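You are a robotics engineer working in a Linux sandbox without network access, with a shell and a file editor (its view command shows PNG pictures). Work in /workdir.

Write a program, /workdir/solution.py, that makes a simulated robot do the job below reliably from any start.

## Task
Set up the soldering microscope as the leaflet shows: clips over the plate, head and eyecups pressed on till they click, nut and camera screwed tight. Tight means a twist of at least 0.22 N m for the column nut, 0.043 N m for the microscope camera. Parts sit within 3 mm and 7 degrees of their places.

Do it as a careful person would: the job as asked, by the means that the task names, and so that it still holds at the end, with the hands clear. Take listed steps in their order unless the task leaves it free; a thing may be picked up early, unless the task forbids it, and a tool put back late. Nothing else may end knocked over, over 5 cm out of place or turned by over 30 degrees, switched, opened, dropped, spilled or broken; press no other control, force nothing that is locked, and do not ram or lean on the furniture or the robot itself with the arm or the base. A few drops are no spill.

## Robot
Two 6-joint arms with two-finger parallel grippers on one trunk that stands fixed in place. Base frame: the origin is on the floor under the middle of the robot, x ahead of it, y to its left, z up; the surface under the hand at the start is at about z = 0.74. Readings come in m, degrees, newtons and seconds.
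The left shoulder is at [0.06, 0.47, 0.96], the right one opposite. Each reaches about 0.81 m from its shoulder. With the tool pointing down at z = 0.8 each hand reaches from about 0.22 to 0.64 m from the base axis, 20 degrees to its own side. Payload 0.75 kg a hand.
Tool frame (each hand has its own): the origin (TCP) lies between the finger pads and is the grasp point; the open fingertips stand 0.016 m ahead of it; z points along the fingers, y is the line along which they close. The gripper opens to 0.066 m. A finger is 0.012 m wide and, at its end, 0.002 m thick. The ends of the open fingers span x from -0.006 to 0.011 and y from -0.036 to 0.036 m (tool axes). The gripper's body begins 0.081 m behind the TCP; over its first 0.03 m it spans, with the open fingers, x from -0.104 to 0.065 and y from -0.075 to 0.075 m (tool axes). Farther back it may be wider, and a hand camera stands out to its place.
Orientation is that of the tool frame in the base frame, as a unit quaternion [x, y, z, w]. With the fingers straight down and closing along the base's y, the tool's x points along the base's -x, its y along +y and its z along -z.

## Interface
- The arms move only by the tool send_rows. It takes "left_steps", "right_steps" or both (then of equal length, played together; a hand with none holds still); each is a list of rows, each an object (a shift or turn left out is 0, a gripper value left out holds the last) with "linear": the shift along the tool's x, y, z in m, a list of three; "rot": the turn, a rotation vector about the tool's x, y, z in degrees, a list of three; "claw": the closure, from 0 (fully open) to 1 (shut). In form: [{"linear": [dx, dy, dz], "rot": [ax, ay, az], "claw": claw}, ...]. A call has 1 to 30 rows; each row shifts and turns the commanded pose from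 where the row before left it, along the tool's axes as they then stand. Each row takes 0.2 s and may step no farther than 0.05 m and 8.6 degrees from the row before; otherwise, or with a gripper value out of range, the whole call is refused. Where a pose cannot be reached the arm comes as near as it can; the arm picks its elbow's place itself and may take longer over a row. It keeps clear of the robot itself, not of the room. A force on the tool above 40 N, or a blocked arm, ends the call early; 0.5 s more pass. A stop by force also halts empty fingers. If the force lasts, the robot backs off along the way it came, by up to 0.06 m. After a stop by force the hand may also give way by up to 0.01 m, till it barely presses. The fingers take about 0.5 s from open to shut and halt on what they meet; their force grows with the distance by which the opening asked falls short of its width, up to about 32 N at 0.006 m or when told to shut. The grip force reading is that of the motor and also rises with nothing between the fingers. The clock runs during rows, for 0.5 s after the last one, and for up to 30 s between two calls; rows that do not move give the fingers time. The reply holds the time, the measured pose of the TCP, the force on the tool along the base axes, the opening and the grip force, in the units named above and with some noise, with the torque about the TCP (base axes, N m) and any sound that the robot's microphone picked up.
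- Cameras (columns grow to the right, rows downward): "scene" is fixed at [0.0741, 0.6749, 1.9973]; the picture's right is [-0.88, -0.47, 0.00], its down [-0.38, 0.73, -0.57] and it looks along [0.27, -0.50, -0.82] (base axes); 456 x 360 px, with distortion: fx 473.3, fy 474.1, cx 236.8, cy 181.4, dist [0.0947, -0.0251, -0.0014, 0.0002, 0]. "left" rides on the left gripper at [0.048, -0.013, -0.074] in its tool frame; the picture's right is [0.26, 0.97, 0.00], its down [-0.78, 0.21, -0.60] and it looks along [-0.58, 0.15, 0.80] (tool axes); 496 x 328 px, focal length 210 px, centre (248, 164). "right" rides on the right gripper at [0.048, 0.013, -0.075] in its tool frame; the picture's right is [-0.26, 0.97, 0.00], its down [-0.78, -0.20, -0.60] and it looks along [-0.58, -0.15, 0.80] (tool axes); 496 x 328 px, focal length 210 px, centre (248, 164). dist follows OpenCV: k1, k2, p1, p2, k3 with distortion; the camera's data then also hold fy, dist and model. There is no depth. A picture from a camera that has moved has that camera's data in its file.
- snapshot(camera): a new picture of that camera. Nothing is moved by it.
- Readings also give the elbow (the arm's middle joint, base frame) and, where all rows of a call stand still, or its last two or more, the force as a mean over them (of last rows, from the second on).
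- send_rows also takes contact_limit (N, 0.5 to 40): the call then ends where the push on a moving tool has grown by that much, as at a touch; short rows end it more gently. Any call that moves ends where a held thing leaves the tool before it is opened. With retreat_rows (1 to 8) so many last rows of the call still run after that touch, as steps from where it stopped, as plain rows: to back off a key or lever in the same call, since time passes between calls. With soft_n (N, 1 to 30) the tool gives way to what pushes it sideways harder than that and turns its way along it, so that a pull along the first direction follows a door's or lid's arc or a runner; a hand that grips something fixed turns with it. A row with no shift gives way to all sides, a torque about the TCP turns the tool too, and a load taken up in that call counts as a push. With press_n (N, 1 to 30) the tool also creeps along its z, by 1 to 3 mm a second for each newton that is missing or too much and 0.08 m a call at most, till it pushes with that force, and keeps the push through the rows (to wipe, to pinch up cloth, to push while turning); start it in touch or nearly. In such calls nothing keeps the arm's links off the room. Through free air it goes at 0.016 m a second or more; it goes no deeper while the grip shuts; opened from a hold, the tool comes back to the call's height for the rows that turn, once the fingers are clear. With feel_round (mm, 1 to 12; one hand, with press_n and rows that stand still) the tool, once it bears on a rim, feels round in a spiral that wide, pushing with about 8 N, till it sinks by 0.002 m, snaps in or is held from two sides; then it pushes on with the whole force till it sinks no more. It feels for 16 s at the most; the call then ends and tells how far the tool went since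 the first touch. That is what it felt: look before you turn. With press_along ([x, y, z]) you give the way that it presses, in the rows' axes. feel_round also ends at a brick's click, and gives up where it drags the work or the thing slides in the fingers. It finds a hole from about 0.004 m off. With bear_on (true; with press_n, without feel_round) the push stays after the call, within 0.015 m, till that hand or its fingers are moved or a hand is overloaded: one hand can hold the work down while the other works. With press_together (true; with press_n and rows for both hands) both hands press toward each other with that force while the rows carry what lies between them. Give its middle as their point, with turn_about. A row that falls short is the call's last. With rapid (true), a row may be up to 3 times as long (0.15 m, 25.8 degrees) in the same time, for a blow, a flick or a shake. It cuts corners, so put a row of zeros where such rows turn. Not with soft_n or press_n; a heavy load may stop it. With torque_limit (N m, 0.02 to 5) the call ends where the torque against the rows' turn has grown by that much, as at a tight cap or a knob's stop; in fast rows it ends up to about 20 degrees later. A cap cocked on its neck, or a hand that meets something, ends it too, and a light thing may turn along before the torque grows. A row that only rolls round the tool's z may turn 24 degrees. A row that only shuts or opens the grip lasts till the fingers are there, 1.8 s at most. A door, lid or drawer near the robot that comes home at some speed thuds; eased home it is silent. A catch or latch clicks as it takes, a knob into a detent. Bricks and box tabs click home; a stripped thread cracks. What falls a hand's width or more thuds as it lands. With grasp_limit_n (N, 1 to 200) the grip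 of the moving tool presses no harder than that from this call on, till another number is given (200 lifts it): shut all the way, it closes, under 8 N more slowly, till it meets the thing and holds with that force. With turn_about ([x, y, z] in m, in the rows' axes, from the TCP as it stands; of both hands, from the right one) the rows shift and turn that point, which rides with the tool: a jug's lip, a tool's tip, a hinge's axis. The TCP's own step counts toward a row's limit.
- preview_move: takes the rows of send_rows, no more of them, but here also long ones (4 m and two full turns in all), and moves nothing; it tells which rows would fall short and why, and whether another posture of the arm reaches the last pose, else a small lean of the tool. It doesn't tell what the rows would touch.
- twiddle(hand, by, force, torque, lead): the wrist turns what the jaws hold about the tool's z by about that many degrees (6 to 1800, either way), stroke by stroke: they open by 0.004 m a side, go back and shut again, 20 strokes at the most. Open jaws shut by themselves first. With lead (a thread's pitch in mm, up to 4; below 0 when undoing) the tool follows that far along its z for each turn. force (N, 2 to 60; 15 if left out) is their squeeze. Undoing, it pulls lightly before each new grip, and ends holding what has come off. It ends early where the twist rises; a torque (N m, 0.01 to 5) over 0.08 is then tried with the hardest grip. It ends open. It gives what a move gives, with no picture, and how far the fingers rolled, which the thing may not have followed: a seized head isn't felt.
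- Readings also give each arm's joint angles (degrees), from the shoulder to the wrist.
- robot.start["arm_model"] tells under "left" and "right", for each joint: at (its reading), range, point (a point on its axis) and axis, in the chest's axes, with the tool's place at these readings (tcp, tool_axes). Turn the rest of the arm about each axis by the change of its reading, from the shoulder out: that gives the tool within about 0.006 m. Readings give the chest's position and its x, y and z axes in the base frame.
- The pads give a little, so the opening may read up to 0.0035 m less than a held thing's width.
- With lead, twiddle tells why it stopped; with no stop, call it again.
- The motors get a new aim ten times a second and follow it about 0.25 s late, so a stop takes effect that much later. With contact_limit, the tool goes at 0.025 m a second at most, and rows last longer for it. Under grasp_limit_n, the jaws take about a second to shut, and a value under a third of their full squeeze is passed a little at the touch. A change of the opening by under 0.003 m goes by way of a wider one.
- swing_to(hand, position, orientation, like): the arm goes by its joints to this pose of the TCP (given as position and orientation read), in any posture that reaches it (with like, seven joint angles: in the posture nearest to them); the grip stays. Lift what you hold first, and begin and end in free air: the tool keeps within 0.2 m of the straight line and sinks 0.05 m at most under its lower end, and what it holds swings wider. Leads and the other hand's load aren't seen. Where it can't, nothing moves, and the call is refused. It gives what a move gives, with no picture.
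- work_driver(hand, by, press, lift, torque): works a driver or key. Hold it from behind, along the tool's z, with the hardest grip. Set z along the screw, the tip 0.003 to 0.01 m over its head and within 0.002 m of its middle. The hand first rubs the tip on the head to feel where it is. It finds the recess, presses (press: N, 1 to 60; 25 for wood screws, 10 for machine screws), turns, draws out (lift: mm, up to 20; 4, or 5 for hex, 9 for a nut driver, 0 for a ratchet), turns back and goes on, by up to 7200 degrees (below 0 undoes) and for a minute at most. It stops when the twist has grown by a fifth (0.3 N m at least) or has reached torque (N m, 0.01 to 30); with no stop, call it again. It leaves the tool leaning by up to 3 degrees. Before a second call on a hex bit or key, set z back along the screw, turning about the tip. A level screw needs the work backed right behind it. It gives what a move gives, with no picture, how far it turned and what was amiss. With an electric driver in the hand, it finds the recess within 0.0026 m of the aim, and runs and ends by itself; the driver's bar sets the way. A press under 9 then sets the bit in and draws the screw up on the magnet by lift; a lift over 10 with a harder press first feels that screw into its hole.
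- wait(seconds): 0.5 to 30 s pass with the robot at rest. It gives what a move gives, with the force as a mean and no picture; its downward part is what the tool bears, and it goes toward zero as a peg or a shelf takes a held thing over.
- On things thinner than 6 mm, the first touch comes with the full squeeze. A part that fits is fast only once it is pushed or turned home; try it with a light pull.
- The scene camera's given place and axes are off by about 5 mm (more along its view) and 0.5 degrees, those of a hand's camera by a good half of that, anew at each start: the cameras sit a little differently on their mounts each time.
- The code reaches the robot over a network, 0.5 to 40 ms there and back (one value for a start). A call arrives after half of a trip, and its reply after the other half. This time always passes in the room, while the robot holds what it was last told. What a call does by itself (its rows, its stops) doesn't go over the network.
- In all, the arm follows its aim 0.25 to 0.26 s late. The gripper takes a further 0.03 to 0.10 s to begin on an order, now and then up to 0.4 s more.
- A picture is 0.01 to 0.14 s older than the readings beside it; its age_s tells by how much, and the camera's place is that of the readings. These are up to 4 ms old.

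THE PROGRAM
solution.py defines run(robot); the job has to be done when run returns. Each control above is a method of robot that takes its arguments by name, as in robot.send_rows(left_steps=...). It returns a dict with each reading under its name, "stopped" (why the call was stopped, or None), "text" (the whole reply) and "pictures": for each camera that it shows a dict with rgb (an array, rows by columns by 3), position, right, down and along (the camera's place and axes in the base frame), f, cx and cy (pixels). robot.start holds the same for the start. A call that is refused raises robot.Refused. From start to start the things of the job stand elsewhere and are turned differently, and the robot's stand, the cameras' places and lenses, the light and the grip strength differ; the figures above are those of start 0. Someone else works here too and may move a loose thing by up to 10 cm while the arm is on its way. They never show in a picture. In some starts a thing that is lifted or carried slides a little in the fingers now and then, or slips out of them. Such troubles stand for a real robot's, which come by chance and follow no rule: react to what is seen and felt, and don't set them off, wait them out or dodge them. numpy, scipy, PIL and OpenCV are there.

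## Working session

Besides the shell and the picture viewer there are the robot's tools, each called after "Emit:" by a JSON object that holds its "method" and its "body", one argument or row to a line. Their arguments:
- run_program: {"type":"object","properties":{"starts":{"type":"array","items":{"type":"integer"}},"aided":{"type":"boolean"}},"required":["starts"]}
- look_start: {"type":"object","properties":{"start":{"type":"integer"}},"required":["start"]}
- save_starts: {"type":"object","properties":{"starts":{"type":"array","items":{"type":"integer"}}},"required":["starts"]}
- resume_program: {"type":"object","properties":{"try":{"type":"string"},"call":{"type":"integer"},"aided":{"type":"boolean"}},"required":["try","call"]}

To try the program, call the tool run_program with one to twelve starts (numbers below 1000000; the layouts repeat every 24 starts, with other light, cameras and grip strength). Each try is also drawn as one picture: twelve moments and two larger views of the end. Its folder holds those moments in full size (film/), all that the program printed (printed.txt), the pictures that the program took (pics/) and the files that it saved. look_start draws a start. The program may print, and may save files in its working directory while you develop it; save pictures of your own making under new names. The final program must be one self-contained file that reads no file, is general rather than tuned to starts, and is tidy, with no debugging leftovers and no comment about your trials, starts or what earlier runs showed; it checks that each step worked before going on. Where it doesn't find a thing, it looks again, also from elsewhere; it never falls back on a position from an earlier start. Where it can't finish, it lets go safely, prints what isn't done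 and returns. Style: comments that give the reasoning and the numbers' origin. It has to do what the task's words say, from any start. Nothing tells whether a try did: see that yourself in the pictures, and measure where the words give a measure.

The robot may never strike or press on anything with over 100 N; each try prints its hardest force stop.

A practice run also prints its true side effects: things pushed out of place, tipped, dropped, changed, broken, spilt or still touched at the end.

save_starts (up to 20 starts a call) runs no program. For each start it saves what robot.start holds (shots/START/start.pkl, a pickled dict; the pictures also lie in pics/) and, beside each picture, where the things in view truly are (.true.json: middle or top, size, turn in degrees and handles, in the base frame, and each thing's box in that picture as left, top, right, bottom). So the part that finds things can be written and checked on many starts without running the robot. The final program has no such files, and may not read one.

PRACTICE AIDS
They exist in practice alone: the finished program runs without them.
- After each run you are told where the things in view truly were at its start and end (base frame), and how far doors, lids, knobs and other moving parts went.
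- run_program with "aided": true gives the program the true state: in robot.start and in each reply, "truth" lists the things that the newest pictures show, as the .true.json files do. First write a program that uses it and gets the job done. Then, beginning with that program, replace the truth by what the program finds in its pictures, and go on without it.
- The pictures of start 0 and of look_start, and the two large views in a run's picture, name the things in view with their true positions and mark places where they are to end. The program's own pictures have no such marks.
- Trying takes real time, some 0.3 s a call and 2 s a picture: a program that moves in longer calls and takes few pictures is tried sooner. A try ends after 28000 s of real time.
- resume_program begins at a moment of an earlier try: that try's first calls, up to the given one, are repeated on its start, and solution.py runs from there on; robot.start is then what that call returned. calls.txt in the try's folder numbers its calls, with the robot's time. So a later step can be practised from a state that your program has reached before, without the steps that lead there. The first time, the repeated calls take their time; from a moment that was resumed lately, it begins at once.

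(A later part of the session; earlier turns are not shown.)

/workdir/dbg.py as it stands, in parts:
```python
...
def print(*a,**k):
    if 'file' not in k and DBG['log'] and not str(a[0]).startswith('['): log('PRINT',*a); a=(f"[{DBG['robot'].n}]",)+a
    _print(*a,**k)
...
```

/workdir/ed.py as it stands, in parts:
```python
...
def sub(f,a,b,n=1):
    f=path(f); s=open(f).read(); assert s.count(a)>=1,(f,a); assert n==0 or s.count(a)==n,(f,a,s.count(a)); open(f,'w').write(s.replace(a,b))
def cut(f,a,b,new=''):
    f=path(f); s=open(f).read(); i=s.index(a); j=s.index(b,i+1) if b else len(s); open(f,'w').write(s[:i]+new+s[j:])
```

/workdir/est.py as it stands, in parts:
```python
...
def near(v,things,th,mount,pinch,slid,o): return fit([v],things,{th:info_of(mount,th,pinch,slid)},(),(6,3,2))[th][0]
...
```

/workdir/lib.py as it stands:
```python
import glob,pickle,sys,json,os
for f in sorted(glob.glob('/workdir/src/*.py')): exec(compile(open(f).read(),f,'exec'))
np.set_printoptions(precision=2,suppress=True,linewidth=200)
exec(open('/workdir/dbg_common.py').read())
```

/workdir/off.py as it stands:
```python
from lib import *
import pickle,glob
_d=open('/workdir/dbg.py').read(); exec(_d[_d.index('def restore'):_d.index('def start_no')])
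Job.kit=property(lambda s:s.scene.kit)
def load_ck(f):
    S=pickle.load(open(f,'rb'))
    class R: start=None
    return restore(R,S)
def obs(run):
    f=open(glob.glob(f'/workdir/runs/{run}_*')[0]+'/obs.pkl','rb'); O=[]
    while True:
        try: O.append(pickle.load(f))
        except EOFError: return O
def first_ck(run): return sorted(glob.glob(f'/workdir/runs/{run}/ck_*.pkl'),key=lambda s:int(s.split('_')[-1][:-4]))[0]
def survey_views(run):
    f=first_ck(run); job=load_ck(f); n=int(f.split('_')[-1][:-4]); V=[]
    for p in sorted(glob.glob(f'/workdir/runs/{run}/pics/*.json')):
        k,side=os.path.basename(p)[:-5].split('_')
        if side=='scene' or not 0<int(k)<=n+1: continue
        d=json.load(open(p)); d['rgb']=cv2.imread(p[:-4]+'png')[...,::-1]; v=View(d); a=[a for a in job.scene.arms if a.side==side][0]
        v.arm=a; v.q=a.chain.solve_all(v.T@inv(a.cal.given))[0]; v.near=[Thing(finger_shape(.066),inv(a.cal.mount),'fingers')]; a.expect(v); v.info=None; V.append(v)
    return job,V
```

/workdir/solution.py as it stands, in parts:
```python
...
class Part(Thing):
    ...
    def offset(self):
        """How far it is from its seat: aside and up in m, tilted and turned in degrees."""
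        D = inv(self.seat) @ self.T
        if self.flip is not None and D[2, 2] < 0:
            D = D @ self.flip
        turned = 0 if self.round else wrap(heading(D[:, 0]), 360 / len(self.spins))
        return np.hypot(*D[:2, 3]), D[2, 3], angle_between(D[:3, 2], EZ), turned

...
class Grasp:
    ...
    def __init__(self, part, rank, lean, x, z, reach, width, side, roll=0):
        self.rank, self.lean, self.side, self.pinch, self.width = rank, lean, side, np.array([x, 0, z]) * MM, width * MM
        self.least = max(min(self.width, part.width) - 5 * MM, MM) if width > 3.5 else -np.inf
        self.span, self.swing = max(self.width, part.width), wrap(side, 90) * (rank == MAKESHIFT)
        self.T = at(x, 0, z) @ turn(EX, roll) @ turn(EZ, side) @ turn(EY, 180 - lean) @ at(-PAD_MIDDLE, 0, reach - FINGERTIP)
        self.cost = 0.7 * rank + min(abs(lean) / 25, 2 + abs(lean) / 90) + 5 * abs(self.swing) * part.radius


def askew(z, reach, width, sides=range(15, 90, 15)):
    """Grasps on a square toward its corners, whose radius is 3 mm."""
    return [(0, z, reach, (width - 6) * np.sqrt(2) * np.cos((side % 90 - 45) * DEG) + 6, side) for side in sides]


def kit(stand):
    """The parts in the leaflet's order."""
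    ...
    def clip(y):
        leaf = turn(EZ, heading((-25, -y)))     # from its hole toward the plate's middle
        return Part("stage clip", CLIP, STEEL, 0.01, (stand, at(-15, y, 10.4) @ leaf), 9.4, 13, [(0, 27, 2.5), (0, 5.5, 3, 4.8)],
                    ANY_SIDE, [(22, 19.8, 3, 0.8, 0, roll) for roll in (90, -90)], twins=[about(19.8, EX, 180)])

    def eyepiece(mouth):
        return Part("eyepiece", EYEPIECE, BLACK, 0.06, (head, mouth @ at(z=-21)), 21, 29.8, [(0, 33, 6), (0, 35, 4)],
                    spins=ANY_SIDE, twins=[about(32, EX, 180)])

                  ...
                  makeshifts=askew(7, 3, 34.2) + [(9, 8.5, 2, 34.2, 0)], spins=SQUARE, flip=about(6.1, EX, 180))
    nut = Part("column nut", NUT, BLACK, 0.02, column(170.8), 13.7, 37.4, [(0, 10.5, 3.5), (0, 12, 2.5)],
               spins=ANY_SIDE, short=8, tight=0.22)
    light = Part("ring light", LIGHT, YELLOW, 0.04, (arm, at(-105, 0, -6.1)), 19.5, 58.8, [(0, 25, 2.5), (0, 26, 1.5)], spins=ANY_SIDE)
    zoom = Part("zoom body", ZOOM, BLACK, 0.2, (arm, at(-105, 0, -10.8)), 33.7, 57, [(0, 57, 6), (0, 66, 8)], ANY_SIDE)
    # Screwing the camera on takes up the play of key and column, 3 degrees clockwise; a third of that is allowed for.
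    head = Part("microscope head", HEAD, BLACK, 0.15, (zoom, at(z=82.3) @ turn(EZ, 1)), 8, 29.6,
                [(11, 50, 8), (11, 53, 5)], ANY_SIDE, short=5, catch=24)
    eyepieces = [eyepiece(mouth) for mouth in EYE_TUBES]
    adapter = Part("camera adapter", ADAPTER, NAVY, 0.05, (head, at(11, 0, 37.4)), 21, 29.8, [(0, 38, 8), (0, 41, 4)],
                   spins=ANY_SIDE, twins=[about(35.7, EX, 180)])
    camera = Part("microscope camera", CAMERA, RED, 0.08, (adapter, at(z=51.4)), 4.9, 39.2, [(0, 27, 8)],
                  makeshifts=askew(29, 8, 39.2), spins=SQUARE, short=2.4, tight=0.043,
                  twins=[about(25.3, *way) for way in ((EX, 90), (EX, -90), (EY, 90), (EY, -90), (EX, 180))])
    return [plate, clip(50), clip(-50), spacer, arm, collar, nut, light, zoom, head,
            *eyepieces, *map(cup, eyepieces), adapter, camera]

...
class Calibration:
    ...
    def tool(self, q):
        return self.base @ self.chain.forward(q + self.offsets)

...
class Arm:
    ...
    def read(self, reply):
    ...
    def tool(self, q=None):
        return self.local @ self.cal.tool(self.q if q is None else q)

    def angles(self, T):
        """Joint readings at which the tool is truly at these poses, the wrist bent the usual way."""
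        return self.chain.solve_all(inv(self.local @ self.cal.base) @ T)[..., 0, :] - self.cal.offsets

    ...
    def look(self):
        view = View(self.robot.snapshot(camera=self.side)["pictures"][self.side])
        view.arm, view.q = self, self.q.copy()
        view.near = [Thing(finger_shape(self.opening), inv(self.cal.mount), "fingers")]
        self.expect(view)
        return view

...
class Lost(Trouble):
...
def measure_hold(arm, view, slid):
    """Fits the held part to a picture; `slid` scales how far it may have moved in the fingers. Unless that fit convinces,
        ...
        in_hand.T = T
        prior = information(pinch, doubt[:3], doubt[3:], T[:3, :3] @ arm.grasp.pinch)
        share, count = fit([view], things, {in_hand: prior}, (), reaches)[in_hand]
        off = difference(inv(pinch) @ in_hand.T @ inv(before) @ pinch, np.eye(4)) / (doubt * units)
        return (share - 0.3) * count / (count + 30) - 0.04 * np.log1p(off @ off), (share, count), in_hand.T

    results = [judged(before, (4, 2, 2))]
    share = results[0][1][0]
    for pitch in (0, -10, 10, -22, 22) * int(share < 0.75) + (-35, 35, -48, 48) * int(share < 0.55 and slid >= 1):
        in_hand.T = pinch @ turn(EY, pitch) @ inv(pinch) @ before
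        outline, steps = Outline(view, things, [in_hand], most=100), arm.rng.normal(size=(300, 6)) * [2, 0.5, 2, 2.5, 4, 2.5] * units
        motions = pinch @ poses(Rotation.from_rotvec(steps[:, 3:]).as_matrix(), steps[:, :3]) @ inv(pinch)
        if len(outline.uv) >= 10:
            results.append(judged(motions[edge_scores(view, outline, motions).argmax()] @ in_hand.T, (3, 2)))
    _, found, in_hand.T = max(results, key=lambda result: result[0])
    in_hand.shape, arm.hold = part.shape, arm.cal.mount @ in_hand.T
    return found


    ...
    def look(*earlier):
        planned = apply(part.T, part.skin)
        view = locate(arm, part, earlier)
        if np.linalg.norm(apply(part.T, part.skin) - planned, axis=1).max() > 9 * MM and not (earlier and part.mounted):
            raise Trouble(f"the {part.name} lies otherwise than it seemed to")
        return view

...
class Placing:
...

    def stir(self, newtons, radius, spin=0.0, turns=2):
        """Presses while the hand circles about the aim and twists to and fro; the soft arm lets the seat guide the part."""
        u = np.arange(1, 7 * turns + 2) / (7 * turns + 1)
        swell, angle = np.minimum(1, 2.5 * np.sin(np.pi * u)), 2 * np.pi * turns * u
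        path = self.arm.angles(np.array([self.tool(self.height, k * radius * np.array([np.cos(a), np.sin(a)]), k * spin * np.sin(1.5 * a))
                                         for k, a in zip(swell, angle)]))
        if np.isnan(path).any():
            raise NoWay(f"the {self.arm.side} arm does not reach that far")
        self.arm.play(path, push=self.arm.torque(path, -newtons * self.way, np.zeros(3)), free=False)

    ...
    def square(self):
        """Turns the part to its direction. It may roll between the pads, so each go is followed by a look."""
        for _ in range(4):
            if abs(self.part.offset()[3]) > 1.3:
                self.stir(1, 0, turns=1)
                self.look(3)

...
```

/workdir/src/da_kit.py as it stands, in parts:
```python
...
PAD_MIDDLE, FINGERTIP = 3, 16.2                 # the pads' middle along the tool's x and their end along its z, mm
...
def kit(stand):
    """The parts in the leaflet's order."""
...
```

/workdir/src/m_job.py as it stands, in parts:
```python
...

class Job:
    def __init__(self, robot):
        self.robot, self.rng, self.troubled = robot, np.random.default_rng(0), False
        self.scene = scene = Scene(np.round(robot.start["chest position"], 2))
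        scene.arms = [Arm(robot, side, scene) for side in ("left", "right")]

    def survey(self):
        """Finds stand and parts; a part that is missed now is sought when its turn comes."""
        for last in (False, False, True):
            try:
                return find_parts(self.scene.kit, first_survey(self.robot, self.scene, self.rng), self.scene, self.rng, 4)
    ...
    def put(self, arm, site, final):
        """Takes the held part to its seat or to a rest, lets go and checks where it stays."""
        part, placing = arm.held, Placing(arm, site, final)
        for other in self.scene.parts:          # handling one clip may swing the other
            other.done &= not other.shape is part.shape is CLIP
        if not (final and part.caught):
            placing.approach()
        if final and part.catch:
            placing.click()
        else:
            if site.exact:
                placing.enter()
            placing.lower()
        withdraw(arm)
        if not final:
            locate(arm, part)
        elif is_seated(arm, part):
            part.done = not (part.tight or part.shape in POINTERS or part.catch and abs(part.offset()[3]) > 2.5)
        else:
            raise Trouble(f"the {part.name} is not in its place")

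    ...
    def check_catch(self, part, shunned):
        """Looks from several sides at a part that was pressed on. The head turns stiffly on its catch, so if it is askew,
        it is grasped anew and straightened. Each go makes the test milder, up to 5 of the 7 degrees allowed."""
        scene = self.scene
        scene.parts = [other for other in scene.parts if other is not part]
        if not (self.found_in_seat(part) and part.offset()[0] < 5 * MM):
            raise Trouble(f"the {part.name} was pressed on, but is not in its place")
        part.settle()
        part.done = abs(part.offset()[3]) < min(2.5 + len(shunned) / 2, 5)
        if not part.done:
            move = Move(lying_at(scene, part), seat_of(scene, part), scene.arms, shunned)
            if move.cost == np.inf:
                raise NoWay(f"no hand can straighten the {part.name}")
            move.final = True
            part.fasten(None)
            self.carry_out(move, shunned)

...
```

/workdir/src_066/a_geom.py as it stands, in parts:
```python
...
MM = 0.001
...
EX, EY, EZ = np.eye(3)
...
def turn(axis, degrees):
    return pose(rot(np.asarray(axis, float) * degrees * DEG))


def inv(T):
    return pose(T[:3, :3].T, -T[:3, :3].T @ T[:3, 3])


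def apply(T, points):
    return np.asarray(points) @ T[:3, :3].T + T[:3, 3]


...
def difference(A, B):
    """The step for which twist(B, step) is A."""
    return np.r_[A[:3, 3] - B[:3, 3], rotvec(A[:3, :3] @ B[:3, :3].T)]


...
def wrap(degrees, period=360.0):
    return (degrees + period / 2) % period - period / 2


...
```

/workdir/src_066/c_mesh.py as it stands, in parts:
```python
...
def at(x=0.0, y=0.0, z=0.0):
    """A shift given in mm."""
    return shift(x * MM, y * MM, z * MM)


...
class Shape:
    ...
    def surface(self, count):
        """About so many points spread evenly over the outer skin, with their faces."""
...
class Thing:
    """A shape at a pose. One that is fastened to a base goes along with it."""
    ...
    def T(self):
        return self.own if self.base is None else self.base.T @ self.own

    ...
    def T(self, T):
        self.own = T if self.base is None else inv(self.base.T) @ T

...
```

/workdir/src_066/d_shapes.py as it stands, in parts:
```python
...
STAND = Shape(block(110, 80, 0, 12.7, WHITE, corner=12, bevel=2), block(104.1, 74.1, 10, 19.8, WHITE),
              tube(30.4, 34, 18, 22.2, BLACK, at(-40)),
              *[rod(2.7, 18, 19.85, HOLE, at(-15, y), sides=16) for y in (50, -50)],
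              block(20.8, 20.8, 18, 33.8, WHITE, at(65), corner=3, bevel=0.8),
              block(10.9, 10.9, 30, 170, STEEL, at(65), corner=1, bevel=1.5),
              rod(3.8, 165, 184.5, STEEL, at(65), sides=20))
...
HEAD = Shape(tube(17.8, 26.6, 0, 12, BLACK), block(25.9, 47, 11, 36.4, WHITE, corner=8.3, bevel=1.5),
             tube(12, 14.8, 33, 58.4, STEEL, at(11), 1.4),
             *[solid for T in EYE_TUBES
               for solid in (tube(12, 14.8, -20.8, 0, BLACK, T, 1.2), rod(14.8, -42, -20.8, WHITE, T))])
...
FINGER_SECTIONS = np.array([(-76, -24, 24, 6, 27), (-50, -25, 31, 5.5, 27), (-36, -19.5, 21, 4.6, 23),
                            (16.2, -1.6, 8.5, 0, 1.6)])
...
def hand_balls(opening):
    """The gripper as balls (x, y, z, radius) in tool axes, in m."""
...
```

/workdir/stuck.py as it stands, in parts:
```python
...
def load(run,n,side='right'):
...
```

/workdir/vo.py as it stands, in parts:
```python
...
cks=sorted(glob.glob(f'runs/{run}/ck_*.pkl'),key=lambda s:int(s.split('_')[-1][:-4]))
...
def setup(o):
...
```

View /workdir/v/a.jpg

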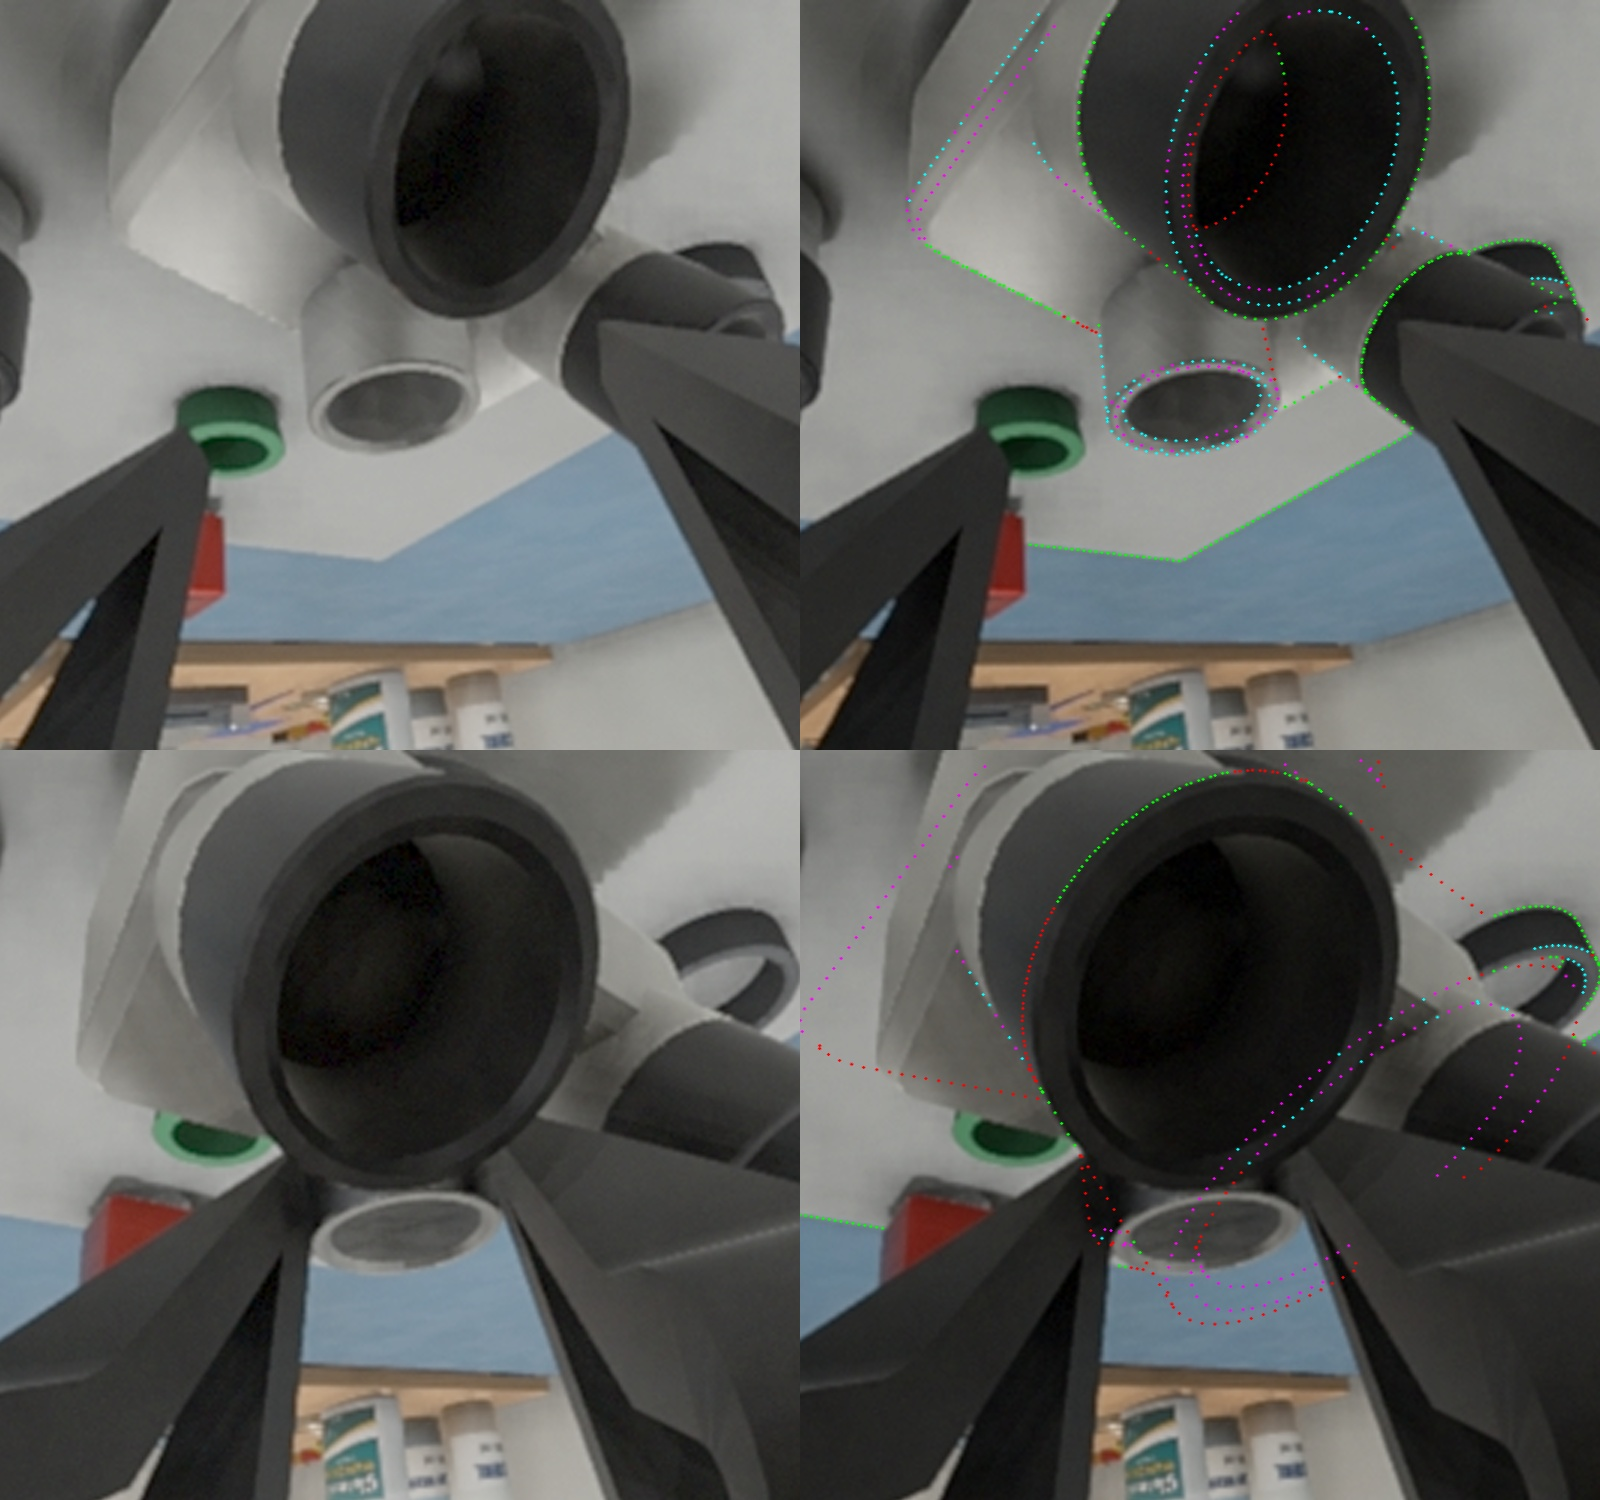

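```bash
cd /workdir && grep -n "FINGER_SECTIONS =" -A4 src/*.py | cut -c1-200; cat > t96.py <<'E'
from off import *
K=kit(Thing(STAND,np.eye(4))); h=K[9]
skin=HEAD.surface(4000)[0]; skin=skin[np.hypot(skin[:,0]-.011,skin[:,1])>.017]
def clear(g):
    B=np.vstack([hand_balls(round(g.width+e,3)) for e in (0,.008,.016,.024)]); B=B[B[:,2]>-.08]
    P=apply(g.T,B[:,:3]); from scipy.spatial import cKDTree
    return (cKDTree(skin).query(P)[0]-B[:,3]).min()/MM
def marg(g):
    x,y,z=(apply(inv(g.T),skin)/MM).T
    left,right,inner,outer=(np.interp(z,FINGER_SECTIONS[:,0],c) for c in FINGER_SECTIONS.T[1:]); b=np.abs(y)-g.width/MM/2
    return np.max([z-FINGERTIP,left-x,x-right,inner-b,b-outer-12],0).min()
for lean in (0,10,20,30,40,45,-20,-30,-40):
  for rank in (0,1): print(lean,rank,' '.join(f'{g.side}:{marg(g):.0f}' for g in h.grasps if g.lean==lean and g.rank==rank and g.side<=180))
R=[]
for d in sorted(glob.glob('runs/06[2-9]*/obs.pkl')):
    f=open(d,'rb'); prev=None
    while True:
        try: o=pickle.load(f)
        except EOFError: break
        if o['parts'][10][2]: break
        if o['held']==9 and prev['held'] is None:
            rel=inv(prev['parts'][9][0])@prev['T']@inv(prev['mount'])@at(z=20)
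            g=min(h.grasps,key=lambda g:np.abs((g.T-rel)*[1,1,1,10]).sum())
            y=[[x['yaw'] for x in q['truth'] if 'head' in x['name']] for q in (prev,o)]
            if all(y): R.append((round(marg(g),1),int(g.side),int(g.lean),g.rank,round(wrap(y[1][0]-y[0][0],360))))
        prev=o
print(*[f'{a}:{b}/{c}/{d}>{e}' for a,b,c,d,e in sorted(R)])
E
timeout 250 python t96.py
```

```text
src/d_shapes.py:59:FINGER_SECTIONS = np.array([(-76, -24, 24, 6, 27), (-50, -25, 31, 5.5, 27), (-36, -19.5, 21, 4.6, 23),
src/d_shapes.py-60-                            (16.2, -1.6, 8.5, 0, 1.6)])
src/d_shapes.py-61-
src/d_shapes.py-62-
src/d_shapes.py-63-def finger_corners(sections, opening, grown=0.0):
0 0 0:4 15:1 30:-2 45:-2 60:-2 75:-2 90:4 105:-1 120:-2 135:-2 150:-2 165:1 180:5
0 1 0:7 15:3 30:0 45:1 60:0 75:0 90:6 105:1 120:0 135:1 150:0 165:3 180:7
10 0 0:4 15:1 45:-2 60:-1 75:-0 90:2 120:-3 135:-2 150:-1 165:1 180:4
10 1 0:8 15:3 30:-1 45:0 60:1 75:2 90:4 105:-1 120:-0 135:1 150:1 165:3 180:7
20 0 0:3 45:-2 60:-1 75:2 120:-3 135:-2 150:-1 165:1 180:3
20 1 0:8 15:0 30:-3 45:0 60:1 75:3 90:0 105:-3 120:-1 135:0 150:1 165:3 180:7
30 0 45:-2 60:-1 135:-2 150:-1 165:1 180:3
30 1 0:2 30:-5 45:-0 60:2 75:3 90:-4 120:-2 135:0 150:2 165:3 180:7
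40 0 45:-2 135:-2 150:-1 165:1 180:3
40 1 45:-0 60:1 120:-3 135:-0 150:1 165:4 180:7
45 0 45:-2 135:-2 150:-1 165:1 180:3
45 1 45:-0 120:-3 135:-0 150:1 165:4 180:7
-20 0 0:4 15:1 30:-1 45:-2 60:-4 105:2 120:-1 135:-2 180:3
-20 1 0:6 15:3 30:1 45:1 60:-1 75:-4 90:-1 105:3 120:1 135:0 150:-4 165:-2 180:6
-30 0 0:3 15:0 30:-1 45:-2 60:-4 120:-1 135:-2
-30 1 0:7 15:3 30:1 45:0 60:-2 105:0 120:1 135:-0
-40 0 0:3 15:1 30:-1 45:-2 60:-5 135:-2
-40 1 0:7 15:3 30:1 45:-0 60:-3 135:-0
-3.5:90/30/1>0 -3.5:90/30/1>0 -3.5:90/30/1>0 -3.5:90/30/1>2 -2.5:45/30/0>-1 -2.3:45/20/0>6 -2.3:315/-40/0>-3 -2.3:315/20/0>7 -2.2:135/30/0>0 -2.1:45/10/0>-1 -2.0:315/10/0>0 -2.0:315/10/0>1 -1.8:330/0/0>-11 -1.8:330/0/0>-10 -1.6:45/0/0>-1 -1.6:45/0/0>-1 -1.6:300/10/0>-1 -1.6:315/0/0>0 -1.5:60/10/0>1 -1.5:60/10/0>4 -1.5:60/10/0>5 -1.5:60/10/0>8 -1.5:60/10/0>9 -1.0:210/30/0>-1 -1.0:210/30/0>0 -1.0:210/30/0>0 -0.6:60/30/0>-2 -0.6:60/30/0>5 -0.6:60/30/0>6 -0.6:60/30/0>11 -0.1:75/10/0>-2 -0.1:75/10/0>0 -0.1:75/10/0>0 -0.1:75/10/0>1 -0.0:270/-10/0>1 0.2:285/10/0>0 0.7:105/-10/0>0 0.8:45/0/1>-1 0.8:135/0/1>7 0.8:300/10/1>0 0.8:300/40/1>-3 0.8:300/40/1>0 1.2:210/10/1>0 1.5:60/30/1>0 2.2:75/20/0>0 2.2:75/20/0>0 2.2:75/20/0>0 2.5:105/-10/1>0 3.0:75/30/1>0 3.0:75/30/1>0 3.0:75/30/1>0 3.0:75/30/1>0 3.0:75/30/1>1 3.3:0/20/0>0 4.2:90/0/0>0
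```

```bash
cd /workdir && grep -n "def turns" -A4 src/a_geom.py; cat > e.py <<'E'
from ed import *
sub('da_kit',''' + 5 * abs(self.swing) * part.radius
''',''' + 5 * abs(self.swing) * part.radius

    def gap(self, points):
        """How many mm some points of the part stay clear of fingers that shut from 12 mm away."""
        x, y, z = (apply(inv(self.T), points) / MM).T
        left, right, inner, outer = (np.interp(z, FINGER_SECTIONS[:, 0], column) for column in FINGER_SECTIONS.T[1:])
        beyond = np.abs(y) - self.width / MM / 2
        return np.max([z - FINGERTIP, left - x, x - right, inner - beyond, beyond - outer - 12], 0).min()
''')
sub('da_kit','''    eyepieces = [eyepiece(mouth)''','''    beside_port = np.array([point for point in HEAD.surface(4000)[0] if np.hypot(point[0] - 11 * MM, point[1]) > 17 * MM])
    for grasp in head.grasps:                   # a finger that grazes an eyepiece tube turns the head about its round port
        grasp.cost += max(2.5 - grasp.gap(beside_port), 0)
    eyepieces = [eyepiece(mouth)''')
sub('k_sk','''    for pitch in (0, -10, 10, -22, 22) * int(share < 0.75) + (-35, 35, -48, 48) * int(share < 0.55 and slid >= 1):
        in_hand.T = pinch @ turn(EY, pitch) @ inv(pinch) @ before
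''','''    pitches = (0, -10, 10, -22, 22) * int(share < 0.75) + (-35, 35, -48, 48) * int(share < 0.55 and slid >= 1)
    rolls = (-3, 3, -6, 6, -9, 9, -12, 12) * int(share < 0.5 and part.shape is HEAD)           # its port rolls between the pads
    for swing in [turn(EY, pitch) for pitch in pitches] + [turn(arm.hold[:3, 2], roll) for roll in rolls]:
        in_hand.T = pinch @ swing @ inv(pinch) @ before
''')
sub('k_sk','''    def stir(self, newtons, radius, spin=0.0, turns=2):''','''    def stir(self, newtons, radius, spin=0.0, turns=2, beyond=0.0):''')
sub('k_sk','''        path = self.arm.angles(np.array([self.tool(self.height, k * radius * np.array([np.cos(a), np.sin(a)]), k * spin * np.sin(1.5 * a))
                                         for k, a in zip(swell, angle)]))
''','''        path = self.arm.angles(np.array([self.tool(self.height, k * radius * np.array([np.cos(a), np.sin(a)]),
                                                   k * (beyond + spin * np.sin(1.5 * a))) for k, a in zip(swell, angle)]))
''')
cut('k_sk','''        """Turns the part to its direction. It may''','''                self.look(3)''','''        """Turns the part to its direction. It may roll between the pads, so each go is followed by a look;
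        and the soft wrist gives, so each go aims up to a degree farther beyond."""
        for attempt in range(4):
            turned = self.part.offset()[3]
            if abs(turned) > 1.3:
                self.stir(1, 0, turns=1, beyond=-np.clip(turned, -attempt, attempt))
''')
sub('m_job','abs(part.offset()[3]) > 2.5)','abs(part.offset()[3]) > ASKEW)')
sub('m_job','min(2.5 + len(shunned) / 2, 5)','min(ASKEW + len(shunned) / 3, 2 * ASKEW)')
sub('m_job','Each go makes the test milder, up to 5 of the 7 degrees allowed."""','Each go makes the test milder, up to what the key\'s play leaves of the 7 degrees."""')
sub('m_job','''

class Job:''','''ASKEW = 2                                       # degrees by which the head may be off; the key under it has 3 more of play


class Job:''')
E
python e.py && sed -n 8,16p src/m_job.py && cat > t97.py <<'E'
import sys,time; sys.argv=['vo','069_start103']
__name__='x'
exec(open('vo.py').read())
o=[o for o in O if o['n']==288][0]; o0=[o for o in O if o['n']==279][0]
for seed in range(3):
    v,held=setup(o); v.near=v.near[:1]; v.info=None
    rel=inv(o0['parts'][9][0])@o0['T']@inv(o0['mount'])@at(z=20)
    g=min(held.grasps,key=lambda g:np.abs(g.T-rel).sum())
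    arm=sc.arms[1]; arm.held=held; arm.grasp=g; arm.hold=inv(g.T); arm.cal=load_ck(cks[-1]).scene.arms[1].cal; t=time.time()
    print(measure_hold(arm,v,1.5),np.degrees(difference(g.T@arm.hold,np.eye(4))[3:]),time.time()-t)
t=time.time(); K=kit(sc.stand); print(time.time()-t, sorted((round(g.cost,1),int(g.side),int(g.lean),g.rank) for g in K[9].grasps if g.lean in(30,40))[:14])
E
timeout 200 python t97.py; ./build.sh; awk 'length>140' solution.py; python -m pyflakes solution.py 2>&1 | head; diff good_066.py solution.py | grep -c '^[<>]'
```

```text
112:def turns(axis, degrees):
113-    return poses(Rotation.from_rotvec(np.outer(degrees, axis), degrees=True).as_matrix(), np.zeros(3))
114-
115-
116-def carry(T, points):

MISHAPS = (Trouble, ValueError)                 # a picture with nothing in it can leave a fit without a solution
ASKEW = 2                                       # degrees by which the head may be off; the key under it has 3 more of play


class Job:
    def __init__(self, robot):
        self.robot, self.rng, self.troubled = robot, np.random.default_rng(0), False
        self.scene = scene = Scene(np.round(robot.start["chest position"], 2))
(np.float64(0.37260790381255493), 551) [-1.25 -1.46  9.29] 0.778275728225708
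(np.float64(0.5376837452920433), 569) [-0.09 -0.16 10.72] 0.8531303405761719
(np.float64(0.36205243218277067), 545) [-1.4  -0.67  9.16] 0.8464746475219727
0.8259708881378174 [(np.float64(1.2), 180, 30, 0), (np.float64(1.6), 180, 40, 0), (np.float64(1.9), 75, 30, 1), (np.float64(1.9), 165, 30, 1), (np.float64(1.9), 180, 30, 1), (np.float64(1.9), 195, 30, 1), (np.float64(1.9), 285, 30, 1), (np.float64(2.3), 0, 30, 1), (np.float64(2.3), 165, 40, 1), (np.float64(2.3), 180, 40, 1), (np.float64(2.3), 195, 40, 1), (np.float64(2.6), 150, 30, 1), (np.float64(2.7), 165, 30, 0), (np.float64(2.8), 165, 40, 0)]
2990 solution.py
python3.13: No module named pyflakes
93
```

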